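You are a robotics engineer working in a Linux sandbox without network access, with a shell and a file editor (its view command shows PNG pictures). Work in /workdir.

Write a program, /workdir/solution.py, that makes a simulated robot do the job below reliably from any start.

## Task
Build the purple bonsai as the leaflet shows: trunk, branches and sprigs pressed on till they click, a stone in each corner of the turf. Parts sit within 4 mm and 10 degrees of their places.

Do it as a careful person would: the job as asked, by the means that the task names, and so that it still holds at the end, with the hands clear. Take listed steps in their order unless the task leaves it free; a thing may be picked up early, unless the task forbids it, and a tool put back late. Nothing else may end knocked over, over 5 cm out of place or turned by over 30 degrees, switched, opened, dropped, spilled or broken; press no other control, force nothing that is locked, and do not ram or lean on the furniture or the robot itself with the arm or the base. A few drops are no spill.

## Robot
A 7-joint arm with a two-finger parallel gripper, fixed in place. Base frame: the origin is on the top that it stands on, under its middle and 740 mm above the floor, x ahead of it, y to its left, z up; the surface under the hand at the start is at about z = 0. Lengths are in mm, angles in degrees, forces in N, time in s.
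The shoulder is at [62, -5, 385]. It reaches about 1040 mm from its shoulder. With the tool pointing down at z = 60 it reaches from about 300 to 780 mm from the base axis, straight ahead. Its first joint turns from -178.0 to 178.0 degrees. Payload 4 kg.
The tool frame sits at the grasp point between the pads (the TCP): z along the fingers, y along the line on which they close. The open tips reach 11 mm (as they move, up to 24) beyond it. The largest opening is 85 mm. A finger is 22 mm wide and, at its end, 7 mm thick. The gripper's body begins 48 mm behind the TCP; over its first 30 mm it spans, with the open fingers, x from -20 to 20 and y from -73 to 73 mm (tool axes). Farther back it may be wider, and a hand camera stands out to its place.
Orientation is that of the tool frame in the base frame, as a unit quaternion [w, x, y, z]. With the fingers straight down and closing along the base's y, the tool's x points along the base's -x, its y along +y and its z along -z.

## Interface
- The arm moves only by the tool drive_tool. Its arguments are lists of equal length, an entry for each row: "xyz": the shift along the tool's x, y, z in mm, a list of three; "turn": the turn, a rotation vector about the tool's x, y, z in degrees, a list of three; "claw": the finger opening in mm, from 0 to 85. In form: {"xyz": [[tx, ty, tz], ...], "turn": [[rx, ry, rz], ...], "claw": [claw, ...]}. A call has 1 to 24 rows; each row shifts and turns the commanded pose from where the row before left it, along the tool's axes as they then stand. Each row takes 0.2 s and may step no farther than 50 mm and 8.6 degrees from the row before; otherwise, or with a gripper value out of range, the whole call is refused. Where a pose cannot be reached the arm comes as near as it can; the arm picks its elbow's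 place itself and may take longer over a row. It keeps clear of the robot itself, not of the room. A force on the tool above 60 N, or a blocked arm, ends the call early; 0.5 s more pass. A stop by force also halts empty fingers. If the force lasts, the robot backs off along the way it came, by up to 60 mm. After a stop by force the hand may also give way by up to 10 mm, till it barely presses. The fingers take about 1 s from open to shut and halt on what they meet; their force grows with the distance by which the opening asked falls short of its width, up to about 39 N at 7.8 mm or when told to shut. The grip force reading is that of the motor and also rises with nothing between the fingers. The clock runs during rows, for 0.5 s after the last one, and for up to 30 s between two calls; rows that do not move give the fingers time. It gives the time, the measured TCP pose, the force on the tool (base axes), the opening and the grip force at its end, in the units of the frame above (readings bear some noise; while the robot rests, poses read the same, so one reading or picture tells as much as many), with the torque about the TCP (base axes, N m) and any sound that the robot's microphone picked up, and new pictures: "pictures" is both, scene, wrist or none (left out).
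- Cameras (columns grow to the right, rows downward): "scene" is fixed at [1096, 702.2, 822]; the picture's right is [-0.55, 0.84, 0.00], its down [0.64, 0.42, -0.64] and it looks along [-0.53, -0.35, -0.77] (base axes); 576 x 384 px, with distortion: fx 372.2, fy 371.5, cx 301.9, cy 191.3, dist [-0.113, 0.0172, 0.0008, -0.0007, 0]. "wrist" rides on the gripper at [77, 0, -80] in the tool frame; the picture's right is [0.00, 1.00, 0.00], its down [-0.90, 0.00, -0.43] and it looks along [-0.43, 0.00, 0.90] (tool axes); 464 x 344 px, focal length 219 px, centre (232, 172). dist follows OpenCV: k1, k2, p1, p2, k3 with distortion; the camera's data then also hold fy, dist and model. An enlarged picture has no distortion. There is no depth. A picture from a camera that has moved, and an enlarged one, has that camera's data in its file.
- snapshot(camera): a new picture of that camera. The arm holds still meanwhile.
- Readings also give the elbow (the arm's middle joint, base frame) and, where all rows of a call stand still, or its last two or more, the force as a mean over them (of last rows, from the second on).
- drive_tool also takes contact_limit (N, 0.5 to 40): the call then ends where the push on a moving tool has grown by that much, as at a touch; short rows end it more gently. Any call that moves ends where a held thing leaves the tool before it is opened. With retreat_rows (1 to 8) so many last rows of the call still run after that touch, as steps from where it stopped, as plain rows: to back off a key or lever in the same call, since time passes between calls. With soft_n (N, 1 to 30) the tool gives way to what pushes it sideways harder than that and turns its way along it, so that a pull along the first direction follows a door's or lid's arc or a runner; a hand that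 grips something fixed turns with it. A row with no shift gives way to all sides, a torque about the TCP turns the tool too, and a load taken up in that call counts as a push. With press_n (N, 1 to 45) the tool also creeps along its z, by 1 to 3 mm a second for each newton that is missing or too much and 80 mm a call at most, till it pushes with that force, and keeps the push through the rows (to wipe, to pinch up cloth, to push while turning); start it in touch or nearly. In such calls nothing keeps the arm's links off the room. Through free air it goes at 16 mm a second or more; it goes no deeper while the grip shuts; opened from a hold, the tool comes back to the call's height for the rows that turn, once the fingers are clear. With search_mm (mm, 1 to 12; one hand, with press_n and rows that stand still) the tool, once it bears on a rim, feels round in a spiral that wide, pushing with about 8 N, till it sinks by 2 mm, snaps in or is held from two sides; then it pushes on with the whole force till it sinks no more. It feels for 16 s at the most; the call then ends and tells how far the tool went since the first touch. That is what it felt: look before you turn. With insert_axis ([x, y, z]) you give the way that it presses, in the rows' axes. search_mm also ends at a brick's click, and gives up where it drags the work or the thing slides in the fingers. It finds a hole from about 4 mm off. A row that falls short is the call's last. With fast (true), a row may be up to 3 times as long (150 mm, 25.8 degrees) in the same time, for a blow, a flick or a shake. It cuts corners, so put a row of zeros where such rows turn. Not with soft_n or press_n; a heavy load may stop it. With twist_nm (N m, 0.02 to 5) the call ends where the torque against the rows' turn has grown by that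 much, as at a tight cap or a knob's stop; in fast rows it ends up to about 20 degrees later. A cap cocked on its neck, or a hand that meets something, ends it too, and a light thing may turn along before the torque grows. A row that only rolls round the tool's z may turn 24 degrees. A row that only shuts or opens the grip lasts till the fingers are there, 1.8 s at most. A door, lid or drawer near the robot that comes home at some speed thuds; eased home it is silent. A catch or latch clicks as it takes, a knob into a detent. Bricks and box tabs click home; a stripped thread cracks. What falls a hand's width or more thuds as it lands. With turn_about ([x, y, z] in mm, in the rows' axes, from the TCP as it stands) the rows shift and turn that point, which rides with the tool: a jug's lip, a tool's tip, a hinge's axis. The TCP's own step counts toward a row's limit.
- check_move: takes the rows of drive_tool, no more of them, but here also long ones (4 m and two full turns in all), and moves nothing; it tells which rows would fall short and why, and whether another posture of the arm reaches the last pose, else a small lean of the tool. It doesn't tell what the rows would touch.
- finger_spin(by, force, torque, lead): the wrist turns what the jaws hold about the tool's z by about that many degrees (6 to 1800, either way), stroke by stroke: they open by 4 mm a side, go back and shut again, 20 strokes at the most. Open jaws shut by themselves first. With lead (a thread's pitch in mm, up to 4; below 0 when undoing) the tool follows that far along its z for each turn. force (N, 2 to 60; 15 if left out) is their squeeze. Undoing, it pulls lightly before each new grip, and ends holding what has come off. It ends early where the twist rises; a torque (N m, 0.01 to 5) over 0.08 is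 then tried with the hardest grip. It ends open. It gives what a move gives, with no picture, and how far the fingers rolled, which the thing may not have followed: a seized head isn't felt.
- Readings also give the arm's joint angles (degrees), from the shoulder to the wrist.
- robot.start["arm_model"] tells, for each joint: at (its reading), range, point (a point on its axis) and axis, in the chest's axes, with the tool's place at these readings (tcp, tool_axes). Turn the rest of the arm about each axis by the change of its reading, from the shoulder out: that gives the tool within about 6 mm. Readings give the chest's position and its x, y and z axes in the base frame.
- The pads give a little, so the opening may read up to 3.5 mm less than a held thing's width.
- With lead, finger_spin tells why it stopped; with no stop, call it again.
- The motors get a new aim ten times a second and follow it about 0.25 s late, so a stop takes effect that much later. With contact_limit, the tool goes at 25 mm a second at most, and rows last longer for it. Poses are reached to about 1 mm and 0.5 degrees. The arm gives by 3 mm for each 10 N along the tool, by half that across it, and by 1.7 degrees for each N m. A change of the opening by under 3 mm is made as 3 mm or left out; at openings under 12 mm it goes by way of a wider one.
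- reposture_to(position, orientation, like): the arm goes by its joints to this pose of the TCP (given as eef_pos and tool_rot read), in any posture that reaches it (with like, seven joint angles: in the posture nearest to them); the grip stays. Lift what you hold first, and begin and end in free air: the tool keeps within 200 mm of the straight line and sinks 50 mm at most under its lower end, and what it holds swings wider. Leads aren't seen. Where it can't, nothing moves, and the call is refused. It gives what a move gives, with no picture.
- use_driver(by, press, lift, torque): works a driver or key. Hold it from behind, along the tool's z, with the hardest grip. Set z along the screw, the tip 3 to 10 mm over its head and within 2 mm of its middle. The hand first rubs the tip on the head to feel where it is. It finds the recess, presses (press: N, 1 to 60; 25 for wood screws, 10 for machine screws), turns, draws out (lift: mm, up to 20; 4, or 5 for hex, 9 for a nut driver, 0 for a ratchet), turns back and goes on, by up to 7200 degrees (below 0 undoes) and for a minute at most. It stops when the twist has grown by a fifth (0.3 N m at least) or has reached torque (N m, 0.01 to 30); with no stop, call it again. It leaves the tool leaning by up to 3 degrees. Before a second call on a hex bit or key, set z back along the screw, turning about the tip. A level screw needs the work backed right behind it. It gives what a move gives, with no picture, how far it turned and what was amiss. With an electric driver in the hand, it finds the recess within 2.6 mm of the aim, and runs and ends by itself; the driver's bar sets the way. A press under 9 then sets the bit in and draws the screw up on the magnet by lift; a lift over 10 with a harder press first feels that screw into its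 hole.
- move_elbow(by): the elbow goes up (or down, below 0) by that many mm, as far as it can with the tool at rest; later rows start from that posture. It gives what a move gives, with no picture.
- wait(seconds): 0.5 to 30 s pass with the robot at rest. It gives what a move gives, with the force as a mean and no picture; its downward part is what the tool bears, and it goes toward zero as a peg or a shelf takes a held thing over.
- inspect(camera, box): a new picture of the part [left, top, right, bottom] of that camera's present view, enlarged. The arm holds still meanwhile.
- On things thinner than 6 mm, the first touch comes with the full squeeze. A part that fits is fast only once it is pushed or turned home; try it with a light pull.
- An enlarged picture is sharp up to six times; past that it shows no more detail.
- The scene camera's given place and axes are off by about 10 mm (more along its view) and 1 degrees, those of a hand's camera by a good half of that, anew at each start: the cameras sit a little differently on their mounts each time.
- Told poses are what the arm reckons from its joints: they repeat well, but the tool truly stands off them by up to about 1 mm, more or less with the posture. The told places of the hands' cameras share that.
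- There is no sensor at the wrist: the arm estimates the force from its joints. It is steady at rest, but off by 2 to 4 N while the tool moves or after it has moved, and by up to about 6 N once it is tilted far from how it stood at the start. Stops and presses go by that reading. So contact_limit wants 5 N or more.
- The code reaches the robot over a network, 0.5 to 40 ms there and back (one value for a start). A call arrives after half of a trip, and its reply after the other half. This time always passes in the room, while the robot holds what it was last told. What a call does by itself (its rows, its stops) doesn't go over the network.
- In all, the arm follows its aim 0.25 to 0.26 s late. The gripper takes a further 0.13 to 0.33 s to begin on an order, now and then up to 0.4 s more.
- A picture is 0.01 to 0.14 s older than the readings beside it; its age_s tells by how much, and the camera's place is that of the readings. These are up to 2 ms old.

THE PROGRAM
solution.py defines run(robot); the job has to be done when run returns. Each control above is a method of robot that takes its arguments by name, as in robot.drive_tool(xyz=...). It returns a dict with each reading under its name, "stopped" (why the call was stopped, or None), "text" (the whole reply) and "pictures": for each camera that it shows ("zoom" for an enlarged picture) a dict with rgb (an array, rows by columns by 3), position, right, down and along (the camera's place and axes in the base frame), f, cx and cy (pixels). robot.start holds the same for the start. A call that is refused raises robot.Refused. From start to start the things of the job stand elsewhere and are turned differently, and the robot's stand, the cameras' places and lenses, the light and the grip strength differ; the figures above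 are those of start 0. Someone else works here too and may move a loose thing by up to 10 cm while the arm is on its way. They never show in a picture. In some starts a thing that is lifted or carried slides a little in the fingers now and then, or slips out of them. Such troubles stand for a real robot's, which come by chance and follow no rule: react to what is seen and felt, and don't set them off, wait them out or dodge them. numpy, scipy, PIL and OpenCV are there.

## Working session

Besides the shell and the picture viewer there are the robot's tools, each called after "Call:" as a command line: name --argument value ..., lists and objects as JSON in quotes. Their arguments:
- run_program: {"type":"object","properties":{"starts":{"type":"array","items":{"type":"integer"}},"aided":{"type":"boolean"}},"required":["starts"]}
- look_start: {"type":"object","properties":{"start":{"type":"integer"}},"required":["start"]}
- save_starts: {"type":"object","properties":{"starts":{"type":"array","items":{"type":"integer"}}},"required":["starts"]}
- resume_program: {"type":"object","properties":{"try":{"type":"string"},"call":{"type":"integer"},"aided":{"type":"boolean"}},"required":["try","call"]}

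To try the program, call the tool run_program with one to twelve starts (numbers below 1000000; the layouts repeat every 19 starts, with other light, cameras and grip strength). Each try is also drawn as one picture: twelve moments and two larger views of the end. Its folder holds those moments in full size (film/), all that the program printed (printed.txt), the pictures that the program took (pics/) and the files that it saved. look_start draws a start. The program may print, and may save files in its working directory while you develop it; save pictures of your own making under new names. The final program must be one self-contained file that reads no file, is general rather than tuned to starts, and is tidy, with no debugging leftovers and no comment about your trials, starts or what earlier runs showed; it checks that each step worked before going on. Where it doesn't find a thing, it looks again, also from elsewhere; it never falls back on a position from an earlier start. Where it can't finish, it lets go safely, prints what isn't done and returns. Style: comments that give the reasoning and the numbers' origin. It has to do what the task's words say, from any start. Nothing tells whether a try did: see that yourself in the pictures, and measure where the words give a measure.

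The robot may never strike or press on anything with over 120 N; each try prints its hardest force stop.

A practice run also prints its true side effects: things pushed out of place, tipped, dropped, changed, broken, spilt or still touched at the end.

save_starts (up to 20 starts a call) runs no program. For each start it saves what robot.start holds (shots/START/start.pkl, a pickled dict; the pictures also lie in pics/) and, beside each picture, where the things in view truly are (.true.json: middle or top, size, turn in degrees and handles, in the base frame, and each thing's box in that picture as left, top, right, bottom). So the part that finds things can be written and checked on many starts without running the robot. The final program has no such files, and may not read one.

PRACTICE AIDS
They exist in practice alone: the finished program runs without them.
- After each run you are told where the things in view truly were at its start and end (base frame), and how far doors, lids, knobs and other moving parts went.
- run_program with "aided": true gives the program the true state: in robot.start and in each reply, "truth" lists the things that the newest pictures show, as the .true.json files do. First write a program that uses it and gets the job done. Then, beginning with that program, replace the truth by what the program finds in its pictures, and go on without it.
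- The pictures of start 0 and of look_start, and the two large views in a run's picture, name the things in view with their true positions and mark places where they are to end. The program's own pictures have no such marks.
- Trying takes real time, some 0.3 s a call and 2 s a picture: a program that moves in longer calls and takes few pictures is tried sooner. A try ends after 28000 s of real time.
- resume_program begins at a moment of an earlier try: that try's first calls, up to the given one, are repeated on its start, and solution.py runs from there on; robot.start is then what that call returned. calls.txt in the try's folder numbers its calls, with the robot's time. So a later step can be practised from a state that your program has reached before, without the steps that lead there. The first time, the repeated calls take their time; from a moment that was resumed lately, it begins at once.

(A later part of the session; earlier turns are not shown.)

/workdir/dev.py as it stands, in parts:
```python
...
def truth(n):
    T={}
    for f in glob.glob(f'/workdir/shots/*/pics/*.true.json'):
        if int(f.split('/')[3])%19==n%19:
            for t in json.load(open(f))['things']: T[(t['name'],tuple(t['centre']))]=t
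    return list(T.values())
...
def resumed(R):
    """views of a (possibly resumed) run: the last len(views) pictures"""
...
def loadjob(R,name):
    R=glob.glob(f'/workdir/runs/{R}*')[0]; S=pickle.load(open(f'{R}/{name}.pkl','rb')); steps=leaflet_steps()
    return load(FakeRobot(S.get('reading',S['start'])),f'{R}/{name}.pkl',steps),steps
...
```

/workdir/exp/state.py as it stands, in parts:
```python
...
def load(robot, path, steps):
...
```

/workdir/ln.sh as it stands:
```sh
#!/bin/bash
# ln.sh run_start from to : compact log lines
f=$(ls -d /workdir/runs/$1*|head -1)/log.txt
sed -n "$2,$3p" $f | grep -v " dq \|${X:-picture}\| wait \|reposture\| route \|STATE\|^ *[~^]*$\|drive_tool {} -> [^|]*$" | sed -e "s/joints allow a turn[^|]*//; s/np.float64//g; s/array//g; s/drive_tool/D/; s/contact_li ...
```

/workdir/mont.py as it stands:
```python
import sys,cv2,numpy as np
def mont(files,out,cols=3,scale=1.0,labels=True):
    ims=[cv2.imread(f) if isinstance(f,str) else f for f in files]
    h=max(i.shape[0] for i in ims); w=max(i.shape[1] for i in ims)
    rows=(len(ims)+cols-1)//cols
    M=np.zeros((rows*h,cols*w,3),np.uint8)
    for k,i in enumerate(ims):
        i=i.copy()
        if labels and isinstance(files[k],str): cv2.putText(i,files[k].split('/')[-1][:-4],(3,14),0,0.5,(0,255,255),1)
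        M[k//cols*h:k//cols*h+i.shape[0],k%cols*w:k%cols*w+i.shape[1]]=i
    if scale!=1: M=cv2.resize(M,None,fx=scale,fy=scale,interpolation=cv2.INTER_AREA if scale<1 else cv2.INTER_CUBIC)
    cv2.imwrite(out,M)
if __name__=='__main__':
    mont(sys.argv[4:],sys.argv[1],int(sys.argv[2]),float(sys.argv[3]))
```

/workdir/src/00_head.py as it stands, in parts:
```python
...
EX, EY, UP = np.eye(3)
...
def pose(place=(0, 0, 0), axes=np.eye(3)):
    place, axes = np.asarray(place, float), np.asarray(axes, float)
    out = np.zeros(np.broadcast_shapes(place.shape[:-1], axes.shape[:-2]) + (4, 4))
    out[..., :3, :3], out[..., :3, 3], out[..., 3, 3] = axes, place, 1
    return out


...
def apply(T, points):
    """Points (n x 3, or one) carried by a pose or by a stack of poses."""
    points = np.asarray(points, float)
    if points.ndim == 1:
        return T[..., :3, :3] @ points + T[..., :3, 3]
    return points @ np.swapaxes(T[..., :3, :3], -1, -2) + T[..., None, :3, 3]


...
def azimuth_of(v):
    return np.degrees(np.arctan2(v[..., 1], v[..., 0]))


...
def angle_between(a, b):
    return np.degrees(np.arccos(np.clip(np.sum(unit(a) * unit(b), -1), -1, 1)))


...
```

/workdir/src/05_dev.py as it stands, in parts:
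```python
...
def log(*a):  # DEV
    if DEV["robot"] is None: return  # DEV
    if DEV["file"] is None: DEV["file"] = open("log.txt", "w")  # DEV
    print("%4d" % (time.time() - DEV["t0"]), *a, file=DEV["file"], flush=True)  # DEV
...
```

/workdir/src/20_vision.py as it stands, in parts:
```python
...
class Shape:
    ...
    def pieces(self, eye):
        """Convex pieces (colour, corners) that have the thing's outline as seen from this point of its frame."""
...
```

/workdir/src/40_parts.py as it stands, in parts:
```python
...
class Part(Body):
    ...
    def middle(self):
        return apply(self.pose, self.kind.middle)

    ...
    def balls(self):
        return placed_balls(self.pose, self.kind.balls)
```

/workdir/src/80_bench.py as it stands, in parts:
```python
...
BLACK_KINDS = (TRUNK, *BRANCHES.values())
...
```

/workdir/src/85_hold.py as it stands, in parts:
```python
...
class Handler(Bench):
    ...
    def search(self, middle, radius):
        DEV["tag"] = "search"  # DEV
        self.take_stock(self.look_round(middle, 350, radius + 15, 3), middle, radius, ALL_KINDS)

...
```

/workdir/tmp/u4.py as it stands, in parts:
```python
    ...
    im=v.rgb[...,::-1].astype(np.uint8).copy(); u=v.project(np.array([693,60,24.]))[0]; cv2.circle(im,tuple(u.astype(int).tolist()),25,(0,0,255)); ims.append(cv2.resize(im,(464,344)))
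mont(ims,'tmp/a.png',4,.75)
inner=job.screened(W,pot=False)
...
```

```bash
cd /workdir; grep -n "reposture" runs/023_start3/calls.txt | awk '$2>2496 && $2<2508' | cut -c1-330; cat > tmp/v2.py <<'E'
from dev import *
job,steps=loadjob('023_start3','done11')
print(job.planter.pose[:3,3],azimuth_of(job.planter.pose[:3,0]),[s.name for s in job.built])
print([(p.kind.name,p.middle.round()) for p in job.loose])
E
python tmp/v2.py; head -5 runs/023_start3/calls.txt | cut -c1-300
```

```text
1473:1473 2500.1 s reposture_to
1474:1474 2503.4 s reposture_to
1475:1475 2506.3 s reposture_to
[ 580.59 -220.26    0.31] -135.5291869071274 ['stone 1', 'stone 2', 'trunk', 'long branch', 'forked branch', 'sprig 1 on the forked branch', 'sprig 2 on the forked branch', 'sprig 3 on the forked branch', 'sprig 1 on the trunk']
[('sprig', array([496.,  49.,  35.])), ('sprig', array([312., 110.,  35.])), ('sprig', array([373.,   0.,  35.])), ('sprig', array([ 272., -157.,   21.])), ('stone', array([ 534., -402.,   10.])), ('stone', array([ 452., -314.,   10.])), ('sprig', array([648., -57.,  21.])), ('sprig', array([ 359., -126.,   21.]))]
1 1.5 s drive_tool
2 4.0 s reposture_to
3 5.0 s wait
4 5.0 s inspect
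5 9.5 s reposture_to
```

```bash
cd /workdir; grep -n "short branch\|=====" runs/023_start3/log.txt | sed -n '/===== short/,/===== forked/p' | grep -v "(np" | cut -c1-100 | tail -12;  X=picture W=190 ./ln.sh 023_start3 2290 2422 | grep -v "ranks\|D {} \|D {press\|short branch \[" | tail -50
```

```text
2471:1487 TROUBLE no short branch is to be found
2473:1487 ===== forked branch
5064:3274 ===== short branch
5065:3274 TROUBLE no short branch is to be found
5112:3304 TROUBLE no short branch is to be found
5161:3343 TROUBLE no short branch is to be found
5208:3382 TROUBLE no short branch is to be found
5257:3418 TROUBLE no short branch is to be found
5304:3458 TROUBLE no short branch is to be found
5306:3458 ===== sprig 1 on the long branch
5937:3880 ===== sprig 2 on the long branch
6585:4281 ===== sprig 3 on the long branch
1361 bring [0.5]
1369 in hand tries 1 score 0.78
1369 in hand [-0. 0.2 -0. ] [-0. -0.2 -0.2] match 0.78 336
1369 truth [525.0, -272.0, 222.0] -135.0 0 err [1.1 1.4 0.1] az -135 tilt 0
1369 planter moved [ 0.4 0.6 -0.1] 0.1 match 0.81 175
1371 line up: held [ 0.3 -0.2 0.1] [0.2 0.4 0.1] match 0.74 403 target [-0.2 0.1 -0.3] match 0.87 138
1371 truth [525.0, -272.0, 204.0] -135.0 0 err [ 1.3 1.3 -0.3] az -135 tilt 0
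1375 D {'cl': 6} -> t1890 [555.0, -241.6, 181.0] F[-1.5, -1.0, 0.2] w20.9 | stopped in row 11
1375 touch at [0.4 0.4 2.1]
1377 D {'press_n': 8, } -> t1891 [554.9, -241.7, 180.7] F[-4.0, 0.4, 7.9] w20.9 
1377 pressed 8 to [0.3 0.3 1.8]
1378 D {'press_n': 12, } -> t1892 [554.9, -241.7, 180.7] F[-5.2, 0.9, 11.5] w20.9 
1378 pressed 12 to [0.3 0.3 1.8]
1380 D {'press_n': 16, } -> t1894 [555.0, -241.7, 180.6] F[-7.0, 1.6, 16.7] w20.9 
1380 pressed 16 to [0.4 0.3 1.7]
1381 D {'press_n': 21, } -> t1895 [555.4, -241.7, 178.2] F[-8.0, 4.1, 17.3] w20.9 
1381 pressed 21 to [ 0.8 0.3 -0.7]
1383 D {'press_n': 27, } -> t1896 [555.6, -241.2, 169.9] F[-6.4, 5.3, 21.7] w20.9 
1383 pressed 27 to [ 1. 0.8 -9. ]
1385 rested at [ 1. 0.8 -9. ] [-6.5 5.1 21.6]
1386 eased at [ 1. 0.8 -8.9] [-3. 3.8 11.4]
1387 eased at [ 1. 0.8 -8.9] [-1.4 2.9 6.8]
1388 eased at [ 0.9 0.8 -8.8] [-0.7 2.7 4.9]
1389 eased at [ 0.9 0.8 -8.8] [-0.3 2.3 3.3]
1393 grip 140 cost 0.8 width 21.0 z in part [ 0. 0. -1.] at [ 0. 0. 33.4] z [-0. 0. -1.]
1394 sharpened 1.1 0.5 match 0.73 308
1394 truth [525.0, -270.0, 184.0] -136.0 0 err [ 1.2 1. -1. ] az -136 tilt 0
1397 D {'cl': 7} -> t1911 [554.6, -241.3, 180.6] F[1.5, 0.5, -0.9] w32.8 
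1400 D {'press_n': 8, } -> t1915 [555.0, -241.5, 180.5] F[-1.8, 2.2, 8.9] w20.9 
1400 pressed 8 to [ 0.4 -0.2 -0.2]
1402 D {'press_n': 12, } -> t1916 [555.0, -241.5, 180.4] F[-1.3, 2.0, 11.9] w20.9 
1402 pressed 12 to [ 0.4 -0.2 -0.3]
1404 D {'press_n': 16, } -> t1918 [555.0, -241.5, 180.4] F[-3.3, 2.7, 17.0] w20.9 
1404 pressed 16 to [ 0.4 -0.2 -0.3]
1406 D {'press_n': 21, } -> t1919 [555.2, -241.2, 178.2] F[-5.3, 3.4, 19.7] w20.9 
1406 pressed 21 to [ 0.6 0.1 -2.5]
1407 D {'press_n': 27, } -> t1920 [555.7, -240.7, 170.3] F[-3.5, 2.1, 21.7] w20.9 
1407 pressed 27 to [ 1.1 0.6 -10.4]
1408 rested at [ 1.2 0.6 -10.5] [-3.4 2. 21.6]
1410 eased at [ 1.2 0.7 -10.4] [ 0. 2.1 12.1]
1411 eased at [ 1.2 0.7 -10.3] [1.3 1.7 7.5]
1412 eased at [ 1.1 0.7 -10.3] [2.3 1. 4.2]
1413 eased at [ 0.9 0.6 -10.2] [2.8 0.6 2.3]
1415 TROUBLE the short branch does not click
1424 stock [('stone', 452, -315, 10, 0)] 15
1431 stock [('stone', 452, -315, 10, 0)] 15
1445 forked branch [((1.69), (0.86), ([ 692., -310., 22.])), ((1.58), (0.76), ([ 691., -310., 24.]))]
1446 stock [('sprig', 440, -143, 21, 90), ('stone', 452, -314, 10, 0), ('stone', 535, -403, 10, 0), ('forke', 692, -310, 22, 41)] 14
1446 TROUBLE the short branch is not where it was
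1446 TROUBLE no short branch is to be found
```

```bash
cd /workdir; cat src/39_limbs.py | head -52 | cut -c1-170; cat > tmp/v2.py <<'E'
from dev import *
job,steps=loadjob('023_start2','done5')
print(job.planter.pose[:3,3],azimuth_of(job.planter.pose[:3,0]),[s.name for s in job.built], job.surveyed)
print([(p.kind.name[:5],*p.middle.round().tolist()) for p in job.loose])
print([(p.kind.name,p.middle.round()) for p in job.boards], job.leaflet[:3,3], job.table[:3,3])
E
python tmp/v2.py; grep -n "planter" runs/023_start2/log.txt | grep -v picture | cut -c1-160 | awk -F: '$1>1640 && $1<2120'
```

```text
# ---------------------------------------------------------------- the parts
# All sizes were measured on the parts, by fitting these shapes to enlarged pictures from several sides; the places
# on the planter are those of the leaflet's view from above. A part's origin is the mouth of its socket, z is up.

# The limbs of the black parts, as chains of balls (x, y, z, radius).
TRUNK_LIMBS = [
    [(-3.4, -1.3, 41.5, 12.8), (-4.1, 2.3, 48.9, 12.3), (-3.1, 4.9, 56.5, 11.7), (-0.3, 5.3, 64.2, 11.1),
     (3, 3.3, 71.7, 10.4), (4.7, 0.2, 79.4, 9.6), (5.2, -2.8, 87.3, 9.1), (6.4, -5.1, 95.3, 8.9),
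     (4.5, -6.3, 103.1, 8.5), (2.3, -6.7, 111.8, 8.3), (1.3, -7.6, 120.5, 7.8), (-0.4, -8.1, 128.8, 7.4),
     (0, -9.4, 136.2, 6.4), (-0.3, -10.3, 143.8, 5), (-0.5, -11.2, 153.1, 4.4), (0.6, -12.8, 162.2, 3.9)],
    [(-2, 3, 59.7, 9.8), (6.8, 1.3, 59.8, 9.1), (15.5, 0, 60.1, 8.4), (24.1, -0.4, 61.6, 7.7),
     (32.7, -0.3, 63.8, 6.7), (40.9, 1.1, 67.3, 4.7), (48.7, 2.7, 71.5, 2.4)],
    [(0.1, 11, 63.1, 10.5), (2.1, 15.4, 69.1, 9.2), (2.5, 20.2, 75.1, 8.2), (0.8, 26, 80.2, 7.5),
     (-1.4, 32.7, 83.7, 7.1), (-2.3, 39, 88, 6.6), (-2.4, 45.3, 92.8, 6.1)],
    [(-5.5, -4.5, 41.4, 12.2), (-13.7, -2.5, 41.7, 10.7), (-21.8, -0.4, 41.9, 9.2), (-30.6, 0.8, 44.4, 7.5),
     (-38.6, 1.9, 48.7, 5.6)]]
LONG_LIMBS = [
    [(-5.4, -1.1, 21.3, 5.3), (1.6, -0.4, 26, 5.9), (9.1, -0.8, 30.5, 6.4), (17.7, -0.8, 33.8, 6.4),
     (26.6, 0, 35, 6.3), (34.7, -0.1, 36.3, 6.3), (43.3, -0.6, 35.1, 5.7), (51.9, -1.5, 33.4, 5.4),
     (59.7, -1.2, 30.9, 5.8), (68.2, -1.5, 28.9, 5.7), (77.8, -2.6, 28, 5.6), (87.4, -0.7, 27.3, 5.1),
     (95.2, -0.6, 29.8, 4.7), (101.2, 1.2, 34.3, 4.4)],
    [(41.3, 3.7, 34.3, 2.9), (45, 10.5, 35.7, 4), (49.9, 16.7, 37.7, 5), (53, 23.6, 40, 4.4),
     (55, 29.4, 44.1, 3.4), (58.2, 34.5, 49.3, 2.8)],
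    [(41.4, -2.3, 35.9, 4.2), (43.8, -9.4, 37.8, 4.3), (45.7, -17, 40.8, 4.3), (47.7, -23.3, 45.1, 3.5),
     (50.5, -29.9, 49.5, 3.2), (52.1, -35.7, 55.5, 3.4)]]
SHORT_LIMBS = [
    [(-0.2, -5, 24.5, 5.4), (6.1, -2.1, 28.6, 5.7), (13, -0.5, 32, 6), (21.1, -0.6, 33.4, 6.2),
     (30.5, -0.2, 32.2, 6.5), (39.7, -1, 31.4, 6.6), (47.5, -1.9, 28.7, 5.5), (56.1, -1.9, 27.7, 5),
     (64.4, -1.3, 24.7, 5), (73.5, -1, 23.9, 4.5), (80.3, -0.5, 27, 4.4), (85.1, 0.7, 33, 3.7)],
    [(33.2, -5.3, 32.6, 3.6), (33.8, -12.9, 35.2, 3.9), (34, -19.3, 38.7, 4.2), (37.4, -26.7, 42.7, 3.5),
     (40.2, -33, 48.7, 2.6)],
    [(32.5, 3.5, 32.4, 3.1), (33.1, 9.7, 35.9, 4.2), (36.2, 15.3, 39.2, 4.7), (38.5, 22.2, 43.3, 3.9),
     (40.6, 29.3, 47.8, 3.1), (42.8, 35.8, 53, 3.4)]]
FORKED_LIMBS = [
    [(-3.4, 3.7, 21.2, 6), (2.4, 0.8, 26.4, 6.4), (8.9, -0.6, 30.4, 6.6), (17.7, -1.7, 32.6, 6.4),
     (26.4, -1.3, 32.2, 5.9), (34.7, -2.1, 31.1, 5.9), (43.9, -2.3, 29.8, 5.4), (53.3, -2, 28.2, 4.9),
     (61.6, -0.7, 26.4, 4.4), (68.3, 1.2, 28.3, 4), (73, -1.5, 35.1, 3.5)],
    [(25.1, -10.5, 35.9, 4.2), (25.3, -15.8, 39, 4.8), (26.9, -22.9, 44.8, 4.1), (29.4, -29.4, 50, 3.6),
     (32, -34.3, 56.2, 3.3)],
    [(19.6, -3.3, 33.8, 5.2), (21.4, 4.8, 34.9, 4.3), (23.2, 12.6, 35.9, 3.7), (24.1, 19.7, 39.6, 3.5),
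     (25.5, 25.3, 45.7, 3.7), (27.7, 30.5, 52.9, 3.9)]]
# The stone's corners in tenths of a mm, fitted to its outlines from all sides. Its pointed end is at -x.
STONE_CORNERS = 0.1 * np.array([
    (61,-102,6), (-60,-99,11), (108,-68,12), (-107,67,14), (-103,-63,22), (148,86,51), (107,-117,52), (-145,82,55),
    (144,-82,55), (170,43,55), (-55,-130,56), (103,110,57), (-100,104,61), (-100,-103,61), (-162,0,67),
    (-176,-17,100), (-163,-50,100), (-140,79,100), (118,121,100), (153,92,100), (156,-95,100), (174,56,100),
    (177,-57,100), (182,-18,100), (-169,0,138), (0,131,140), (-165,-41,142), (168,-42,144), (-106,-114,146),
    (56,135,146), (-56,-135,147), (147,85,147), (107,118,148), (107,-117,148), (150,-88,150), (-57,90,176),
    (108,68,188), (-135,-24,190), (0,111,191), (61,101,192), (-110,-70,193), (110,-70,193), (-62,-103,196),
    (62,-103,196), (-73,0,214), (52,41,218), (53,-42,222), (-53,-42,223)])


[526.47 241.28  -0.1 ] -178.27198444683106 ['trunk', 'long branch'] True
[('sprig', 366.0, 196.0, 21.0), ('sprig', 224.0, 297.0, 35.0), ('sprig', 506.0, 397.0, 21.0), ('sprig', 70.0, 442.0, 21.0), ('sprig', 86.0, 333.0, 21.0), ('sprig', 234.0, 210.0, 35.0), ('sprig', 369.0, 308.0, 21.0), ('sprig', 335.0, 402.0, 21.0), ('sprig', 192.0, 470.0, 21.0), ('sprig', 283.0, 99.0, 21.0), ('forke', 847.0, 127.0, 32.0), ('short', 824.0, 358.0, 49.0), ('stone', 613.0, 55.0, 10.0)]
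[('sprig board', array([222., 279.,  15.])), ('branch board', array([843., 245.,  15.]))] [505.69  34.31   0.06] [519.86 491.6    0.  ]
1753:1054 planter moved [ 1.2 -0.4  0. ] 0.1 match 0.70 151
1909:1149 planter moved [-0.9  1.  -0.1] 0.2 match 0.83 164
2096:1285 follow planter [(array([527.4, 239.1,  -0.1]), np.float64(0.11826086956521739)), (array([490.3, 263.1,  -0. ]), np.float64(0.5804093567251462))]
```

```bash
cd /workdir; sed -n 1952,2030p runs/023_start2/log.txt | grep picture | tr '\n' ';'; cat > tmp/v1.py <<'E'
from dev import *
import sys
V=resumed(sys.argv[1])
ims=[]
for k in map(int,sys.argv[2:]):
    v=V[k]; im=(255*(v.rgb[...,::-1]/255)**0.7).astype(np.uint8); im=cv2.resize(im,(464,344)); cv2.putText(im,str(k)+' '+v.tag,(5,15),0,.5,(0,255,255)); ims.append(im)
n=3 if len(ims)!=4 else 2
while len(ims)%n and len(ims)>n: ims.append(0*ims[0])
cv2.imwrite('tmp/a.png',np.vstack([np.hstack(ims[k:k+n]) for k in range(0,len(ims),n)]))
E
```

```text
1178 picture 226 locate f335;1182 picture 227 locate f335;1188 picture 228 before f538;1196 picture 229 held f388;1226 picture 230 locate f336;1236 picture 231 locate f335;
```

```bash
cd /workdir; python tmp/v1.py 023_start2 228 229 230 231
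```

```text
(no output)
```

View /workdir/tmp/a.png

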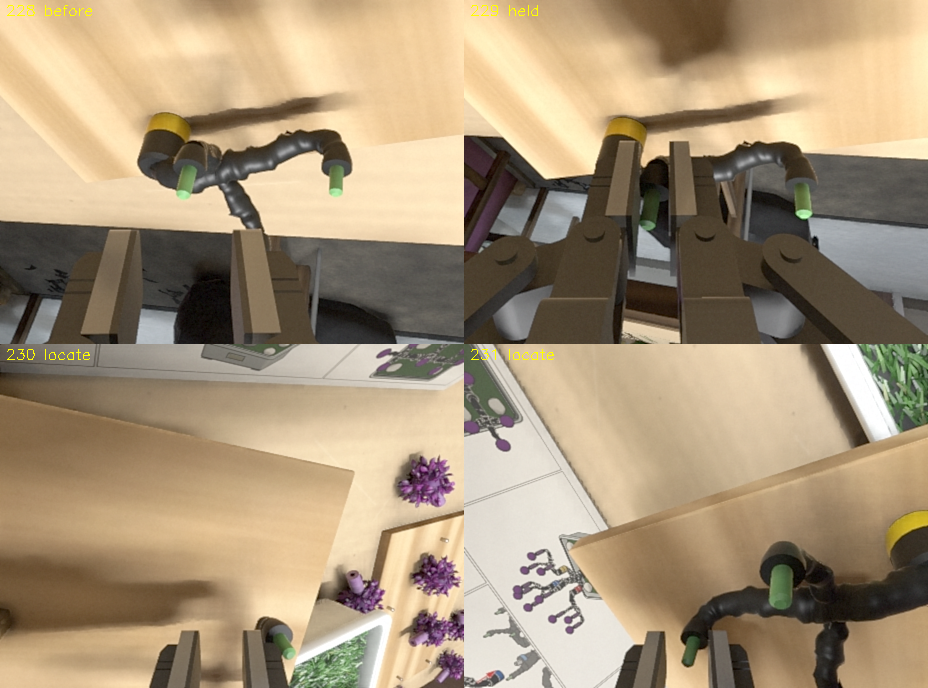

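```bash
cd /workdir; f(){ sed -n "$2,$3p" runs/023_start$1/log.txt | sed -e "s/joints allow a turn[^|]*//; s/drive_tool/D/; s/reposture_to {}/R/; s/'insert_axis': \[[^]]*\]//; s/the commanded pose.*//; s/  */ /g; s/np.float64//g; s/array//g" | grep -v "wait\| dq\|route" | cut -c1-150; }; f 1 1488 1500; echo; f 3 2120 2139; echo; sed -n 1747,2139p runs/023_start3/log.txt | grep "grip \|laid\|stock\|pick\|detour" | sed -e "s/np.float64//g; s/  */ /g" | cut -c1-130
```

```text
 808 grip 113 cost 1.5 width 21.0 z in part [ 0.3 0. -1. ] at [-4.8 0. 32.8] z [ 0.1 0.1 -1. ]
 809 picture 149 before f485
 809 sharpened 0.3 0.1 match 0.70 697
 809 truth [597.0, 401.0, 26.0] -180.0 22 err [ 0.1 0.1 -1. ] az -88 tilt 22
 810 D {} -> t1190 [593.6, 433.5, 72.8] F[1.3, -1.6, -0.3] w32.7 
 811 D {'contact_limit': 7} -> t1193 [596.6, 439.2, 35.3] F[1.0, 1.4, 2.2] w32.7 
 812 D {} -> t1194 [596.7, 439.2, 35.4] F[1.1, 1.6, 2.5] w20.9 
 815 D {'contact_limit': 25} -> t1197 [596.6, 438.6, 75.5] F[2.0, -0.2, 1.3] w0.0 | stopped in row 9: the held thing left the tool; 
 816 TROUBLE the forked branch has slipped out of the fingers

1242 D {'contact_limit': 7} -> t1739 [625.3, 10.6, 37.2] F[-0.2, -0.5, 0.9] w33.2 
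1243 D {} -> t1740 [625.4, 10.6, 37.4] F[0.0, -0.5, 1.2] w20.9 
1247 D {'contact_limit': 25} -> t1744 [625.4, 10.8, 77.9] F[1.2, 2.2, -1.1] w20.9 
1248 picture 190 held f299
1248 in hand tries 1 score 0.72
1248 in hand [-0.1 -0.2 -0.3] [-1.1 -0.1 -0.9] match 0.73 350
1248 truth [599.0, -36.0, 61.0] -138.0 53 err [-0.7 1.9 -0.2] az -138 tilt 53
1249 bring [2.7 4.5 4.6 6. ]
1251 R -> t1747 [600.3, 13.7, 104.0] F[-0.3, 1.3, 1.3] w20.9 
1254 R -> t1749 [583.1, 46.3, 133.5] F[1.2, 0.7, 0.2] w20.9 
1256 R -> t1750 [598.3, 29.1, 74.7] F[-0.8, -2.9, 2.0] w20.9 
1257 D {'contact_limit': 5} -> t1752 [598.3, 29.7, 47.9] F[0.2, 1.2, 0.3] w0.0 | stopped in row 7: the held thing left the tool; 
1258 TROUBLE the short branch has slipped out of the fingers

 974 stock [('short', 837, -295, 33, 7)] 15
 974 pick 3 seat 16 both 0 best inf
 976 detour 3.2 111 321
 980 grip 0 cost 3.2 width 24.0 z in part [ 0.5 0.5 -0.7] at [-11.7 -13.1 32.5] z [ 0.3 -0.6 -0.7]
1011 laid down at [ 0.1 -1.1 1.8] [602.8 21.2 3.5] [-0. -0.3 0.9]
1020 stock [('sprig', 645, -59, 21, 90), ('sprig', 512, -57, 21, 90), ('short', 597, -37, 21, 54)] 15
1020 pick 15 seat 16 both 0 best inf
1021 detour 3.2 106 313
1025 grip 1 cost 3.2 width 21.0 z in part [ 0.6 0.6 -0.5] at [-14. -14. 26.4] z [-0.3 -0.2 -0.9]
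1045 laid down at [ 0.3 -0.1 1.8] [602.8 21.2 3.5] [-0. -0.3 0.9]
1054 stock [('sprig', 646, -59, 21, 90), ('sprig', 510, -58, 21, 90), ('short', 597, -35, 22, 53)] 15
1054 pick 15 seat 16 both 0 best inf
1056 detour 3.3 105 325
1059 grip 0 cost 3.3 width 21.0 z in part [ 0.6 0.6 -0.5] at [-14. -14. 26.4] z [-0.3 -0.2 -0.9]
1080 laid down at [ 0.5 -0.6 -0.4] [602.8 21.2 3.5] [-0. -0.3 0.9]
1090 stock [('sprig', 646, -60, 21, 90), ('sprig', 511, -56, 21, 90), ('short', 598, -37, 21, 52)] 15
1090 pick 15 seat 16 both 0 best inf
1091 detour 3.2 105 319
1096 grip 1 cost 3.2 width 21.0 z in part [ 0.6 0.6 -0.5] at [-14. -14. 26.4] z [-0.3 -0.3 -0.9]
1117 laid down at [ 0.1 -0.5 1.5] [602.8 21.2 3.5] [-0. -0.3 0.9]
1131 stock [('sprig', 646, -57, 21, 90), ('sprig', 512, -55, 21, 90), ('short', 598, -35, 22, 54)] 15
1131 pick 16 seat 16 both 0 best inf
1132 detour 3.3 104 312
1135 grip 0 cost 3.3 width 21.0 z in part [ 0.6 0.6 -0.5] at [-14. -14. 26.4] z [-0.3 -0.2 -0.9]
1155 laid down at [ 1.1 -0.4 -0.7] [602.8 21.2 3.5] [-0. -0.3 0.9]
1166 stock [('sprig', 646, -60, 21, 90), ('sprig', 511, -57, 21, 90), ('short', 599, -36, 21, 53)] 15
1166 pick 15 seat 16 both 0 best inf
1167 detour 3.2 104 322
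1172 grip 1 cost 3.2 width 21.0 z in part [ 0.6 0.6 -0.5] at [-14. -14. 26.4] z [-0.3 -0.2 -0.9]
1191 laid down at [1.2 0.1 1.9] [602.8 21.2 3.5] [-0. -0.3 0.9]
1204 stock [('sprig', 647, -57, 21, 90), ('sprig', 512, -55, 21, 90), ('short', 598, -37, 22, 53)] 15
1204 pick 14 seat 16 both 0 best inf
1205 detour 3.2 104 312
1208 grip 0 cost 3.2 width 21.0 z in part [ 0.6 0.6 -0.5] at [-14. -14. 26.4] z [-0.3 -0.2 -0.9]
1227 laid down at [ 1.4 0.4 -0.2] [602.8 21.2 3.5] [-0. -0.3 0.9]
1235 stock [('sprig', 512, -56, 21, 90), ('sprig', 647, -57, 21, 90), ('short', 598, -36, 20, 53)] 15
1235 pick 11 seat 16 both 0 best inf
1236 detour 3.2 98 317
1239 grip 0 cost 3.2 width 21.0 z in part [ 0.6 0.6 -0.5] at [-14. -14. 26.4] z [-0.3 -0.3 -0.9]
```

```bash
cd /workdir
cat > tmp/r1.py <<'E'
from dev import *
for kind in BLACK_KINDS:
    print(kind.name)
    obs=[]
    for n in range(19):
        for t in truth(n):
            if kind.name in t['name']: obs.append((round(t['tilt']),round(t['centre'][2]),n,round(np.hypot(t['centre'][0]-62,t['centre'][1]))))
    print('  obs',' '.join('%d/z%d(L%d,r%d)'%o for o in sorted(set(obs))))
    corners = np.vstack([c for _, c in kind.shape.pieces(np.array([1e4, 0, 0]))])
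    centre = np.average(kind.balls[:, :3], 0, kind.balls[:, 3] ** 2); print('  com',centre)
    for T in kind.rests:
        p=apply(T,corners); feet=p[p[:,2]<0.5,:2]-apply(T,centre)[:2]
        print('  rest tilt %.0f up %s inside %.1f comz %.1f'%(angle_between(T[:3,2],UP),T[2,:3],-ConvexHull(feet,qhull_options='QJ').equations[:,2].max(),apply(T,centre)[2]))
E
python tmp/r1.py
```

```text
trunk
  obs 82/z44(L7,r810) 83/z42(L17,r794) 83/z43(L2,r963) 83/z43(L6,r939) 84/z40(L1,r969) 88/z35(L5,r958) 88/z46(L8,r892) 88/z46(L14,r918) 89/z34(L11,r853) 89/z34(L12,r980) 89/z34(L12,r981) 89/z34(L18,r890) 89/z35(L3,r943) 90/z46(L15,r917) 90/z47(L13,r830) 91/z45(L0,r902) 92/z45(L10,r926) 95/z40(L9,r961) 95/z40(L16,r788) 96/z41(L4,r944)
  com [-0.02  3.93 61.03]
  rest tilt 74 up [-0.6  -0.75  0.27] inside 14.7 comz 28.5
  rest tilt 89 up [-0.14  0.99  0.01] inside 7.5 comz 20.1
  rest tilt 72 up [ 0.54 -0.78  0.31] inside 12.3 comz 30.6
  rest tilt 69 up [ 0.09 -0.93  0.37] inside 1.6 comz 33.0
long branch
  obs 2/z50(L0,r853) 2/z50(L1,r832) 2/z50(L2,r847) 2/z50(L3,r830) 2/z50(L4,r836) 2/z50(L5,r860) 2/z50(L6,r868) 2/z50(L8,r849) 2/z50(L9,r836) 2/z50(L11,r758) 2/z50(L12,r876) 2/z50(L13,r826) 2/z50(L15,r846) 2/z50(L16,r848) 2/z50(L18,r848) 7/z32(L7,r750) 7/z32(L10,r712) 7/z32(L14,r944) 7/z32(L17,r914)
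  com [30.17 -0.32 27.56]
  rest tilt 143 up [ 0.59 -0.12 -0.8 ] inside 15.3 comz 21.7
  rest tilt 91 up [ 0.46 -0.89 -0.01] inside 4.6 comz 24.3
  rest tilt 80 up [ 0.31 -0.94  0.18] inside 2.3 comz 24.5
  rest tilt 52 up [-0.22  0.76  0.61] inside 10.9 comz 18.1
  rest tilt 91 up [ 0.49  0.87 -0.01] inside 1.8 comz 24.7
  rest tilt 47 up [-0.25 -0.68  0.69] inside 9.0 comz 19.1
  rest tilt 119 up [ 0.68  0.56 -0.48] inside 1.6 comz 28.0
  rest tilt 18 up [-0.28 -0.15  0.95] inside 3.4 comz 21.0
  rest tilt 21 up [-0.28  0.23  0.93] inside 2.5 comz 21.0
  rest tilt 16 up [-0.28  0.03  0.96] inside 3.5 comz 21.0
short branch
  obs 1/z49(L2,r841) 6/z33(L3,r829) 6/z33(L5,r969) 6/z33(L6,r894) 6/z33(L9,r874) 6/z33(L11,r852) 6/z33(L15,r938) 6/z33(L16,r972) 17/z26(L0,r666) 17/z40(L4,r758) 28/z32(L17,r765) 32/z32(L18,r933) 45/z30(L7,r957) 49/z22(L14,r811) 50/z32(L10,r782) 50/z32(L13,r886) 53/z21(L1,r678) 53/z21(L8,r821) 63/z25(L12,r958)
  com [23.37 -0.19 26.  ]
  rest tilt 91 up [ 0.59  0.81 -0.01] inside 6.1 comz 23.7
  rest tilt 138 up [ 0.66  0.05 -0.75] inside 13.8 comz 21.5
  rest tilt 52 up [-0.26 -0.74  0.62] inside 10.7 comz 18.3
  rest tilt 17 up [-0.29  0.03  0.96] inside 3.4 comz 21.0
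  rest tilt 20 up [-0.3  -0.16  0.94] inside 3.0 comz 21.0
  rest tilt 50 up [-0.25  0.72  0.65] inside 9.7 comz 18.7
  rest tilt 80 up [ 0.38 -0.91  0.17] inside 2.2 comz 23.8
  rest tilt 90 up [ 0.56 -0.83  0.  ] inside 4.2 comz 23.6
  rest tilt 22 up [-0.29  0.24  0.93] inside 2.4 comz 21.1
  rest tilt 80 up [0.41 0.9  0.18] inside 2.0 comz 24.2
forked branch
  obs 9/z33(L14,r738) 27/z25(L6,r683) 29/z36(L16,r680) 42/z23(L3,r700) 43/z23(L1,r740) 45/z29(L18,r711) 57/z20(L5,r789) 57/z20(L10,r653) 58/z19(L12,r724) 58/z33(L2,r795) 58/z33(L4,r705) 58/z33(L11,r666) 58/z33(L13,r710) 61/z25(L9,r672) 62/z25(L15,r723) 70/z23(L0,r683) 70/z23(L7,r828) 70/z23(L8,r704) 70/z23(L17,r657)
  com [17.22 -0.68 26.78]
  rest tilt 128 up [ 0.79  0.01 -0.61] inside 8.8 comz 20.6
  rest tilt 91 up [ 0.65  0.76 -0.01] inside 5.6 comz 20.8
  rest tilt 57 up [-0.3   0.78  0.55] inside 11.6 comz 17.7
  rest tilt 80 up [ 0.46 -0.87  0.18] inside 2.2 comz 23.5
  rest tilt 106 up [ 0.81 -0.52 -0.28] inside 2.2 comz 23.5
  rest tilt 58 up [-0.28 -0.8   0.54] inside 11.9 comz 18.8
  rest tilt 28 up [-0.38 -0.29  0.88] inside 1.3 comz 22.2
  rest tilt 112 up [ 0.82  0.44 -0.37] inside 2.0 comz 22.5
  rest tilt 91 up [ 0.7  -0.71 -0.01] inside 7.2 comz 22.7
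  rest tilt 24 up [-0.39  0.12  0.91] inside 2.3 comz 21.9
  rest tilt 82 up [0.47 0.87 0.14] inside 1.8 comz 21.3
  rest tilt 24 up [-0.38 -0.12  0.92] inside 3.3 comz 22.1
```

```bash
cd /workdir; for d in runs/02[0-3]* runs/01[5-9]*; do [ -f $d/log.txt ] && grep -n "left the tool" $d/log.txt | grep -v TROUBLE | sed -e "s/joints allow a turn[^|]*//; s/drive_tool/D/; s/reposture_to {}/R/; s/the commanded pose.*//; s/stopped.*tool;//; s/stops so far[^|]*//; s/  */ /g; s#^#$(basename $d) #" | cut -c1-130; done; for s in 0 1 2 3; do echo "start $s grasps $(grep -c ' grip [0-9]* cost' runs/023_start$s/log.txt)  sprig widths: $(grep -A12 'width 42' runs/023_start$s/log.txt | grep "limit': 25" | grep -o ' w[0-9.]*' | tr -d '\n' | cut -c1-150)"; done
```

```text
023_start0 3857:2553 R -> t3379 [391.4, 397.9, 281.9] F[1.5, -1.8, 3.9] w8.8 heard: thud, thud | 
023_start0 6658:4429 R -> t5998 [709.8, 338.6, 109.0] F[-0.3, 1.8, -1.8] w0.7 heard: thud | 
023_start1 1498: 815 D {'contact_limit': 25} -> t1197 [596.6, 438.6, 75.5] F[2.0, -0.2, 1.3] w0.0 | 
023_start1 2075:1272 R -> t1721 [445.4, 388.9, 89.1] F[1.7, 2.8, 1.9] w6.1 heard: thud | 
023_start1 2624:1657 R -> t2188 [555.8, 400.4, 103.6] F[3.0, 1.5, 3.0] w20.9 
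023_start3 2137:1257 D {'contact_limit': 5} -> t1752 [598.3, 29.7, 47.9] F[0.2, 1.2, 0.3] w0.0 | 
start 0 grasps 69  sprig widths:  w41.6 w31.8 w31.8 w31.1 w32.9 w32.5 w32.5 w32.5 w32.5 w32.5 w32.5 w32.5 w32.5 w32.5 w31.8 w32.5 w32.5 w32.5 w31.1 w31.1 w32.5 w31.8 w32.5 w31.8 w31.1
start 1 grasps 73  sprig widths:  w32.7 w32.7 w31.5 w32.3 w32.3 w32.3 w31.2 w32.7 w32.3 w32.7 w32.7 w32.7 w31.9 w32.7 w32.7 w31.5 w32.7 w32.7 w31.9 w31.9 w32.7 w32.3 w32.3 w32.7 w32.7
start 2 grasps 108  sprig widths:  w32.0 w32.5 w32.8 w32.5 w31.7 w31.7 w32.0 w32.5 w32.5 w30.7 w30.7 w32.5 w32.0 w30.7 w32.0 w32.5 w32.0 w32.0 w32.0 w32.0 w31.7 w32.5 w32.0 w32.0 w32.0
start 3 grasps 83  sprig widths:  w31.9 w34.1 w32.3 w32.3 w33.7 w40.0 w42.0 w38.5 w33.2 w31.9 w33.2 w33.2 w32.8 w33.2 w33.2 w32.8 w32.8 w33.2 w32.8 w33.2 w33.2 w32.8 w32.8 w33.2 w33.2
```

```bash
cd /workdir; cat > tmp/f1.py <<'E'
import re,glob,numpy as np
rows=[]
for f in sorted(glob.glob('runs/023*/log.txt')):
    L=open(f).read().splitlines()
    for i,l in enumerate(L):
        if "'contact_limit': 25" in l and 'left the tool' not in l:
            F=lambda s: eval(re.search(r'F(\[[^]]*\])',s).group(1))
            j=i-1
            while "'contact_limit': 7" not in L[j]: j-=1
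            pre=[x for x in L[j-8:j] if ' F[' in x]
            after=[x for x in L[i+1:i+3] if 'wait' in x]
            if after and len(pre)>1: rows.append((F(after[0])[2],F(after[0])[2]-F(pre[-1])[2],F(after[0])[2]-F(pre[-2])[2]))
r=np.array(rows); np.set_printoptions(precision=1,suppress=True)
for k in range(3): print(np.sort(r[:,k])[:8],np.percentile(r[:,k],[10,50,90]))
E
python tmp/f1.py; grep -n "grip force\|gripper_force" -r runs/023_start3/printed.txt | head -2; python - <<'E'
import pickle,glob
for s in range(4):
    S=pickle.load(open(glob.glob(f'/workdir/runs/023_start{s}/held*.pkl')[0],'rb')); print(s,S['reading']['gripper_force'],S['reading']['grip_width'],S['scene'][:3,3].round(),S['planter'][:3,3].round())
print(S['reading']['text'])
E
```

```text
[-7.7 -7.7 -6.5 -6.4 -6.3 -6.1 -6.1 -6. ] [-4.7 -0.5  1.2]
[-10.3  -7.4  -6.8  -6.7  -6.   -5.   -4.7  -4.7] [-3.3 -1.1  0.7]
[-8.6 -7.1 -6.4 -6.1 -5.  -4.8 -4.1 -4.1] [-2.5 -0.9  0.8]
0 38.7 41.6 [1107.  685.  822.] [500. 238.   0.]
1 28.4 31.5 [1188.  538.  939.] [526. 228.  -1.]
2 39.2 20.8 [-245.  929. 1105.] [526. 241.  -0.]
3 31.9 20.9 [1184. -413.  985.] [ 577. -220.   -0.]
t: 1386.3
eef_pos: [602.7, 15.5, 73.1]
tool_rot: [0.246, -0.47, 0.841, 0.107]
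ft_force: [0.7, 0.2, -0.1]
mean force: [0.71, 0.21, -0.11]
moment: [-0.03, 0.0, 0.06]
grip_width: 20.9
gripper_force: 31.9
joint angles: [-12.8, 54.4, 2.1, 103.7, -75.9, 31.0, -37.8]
elbow: [391.8, -81.1, 630.2]
chest position: [-0.1, 0.1, 384.8]
chest axes: [[1.0, 0.0, 0.0], [0.0, 1.0, 0.0], [0.0, 0.0, 1.0]]
```

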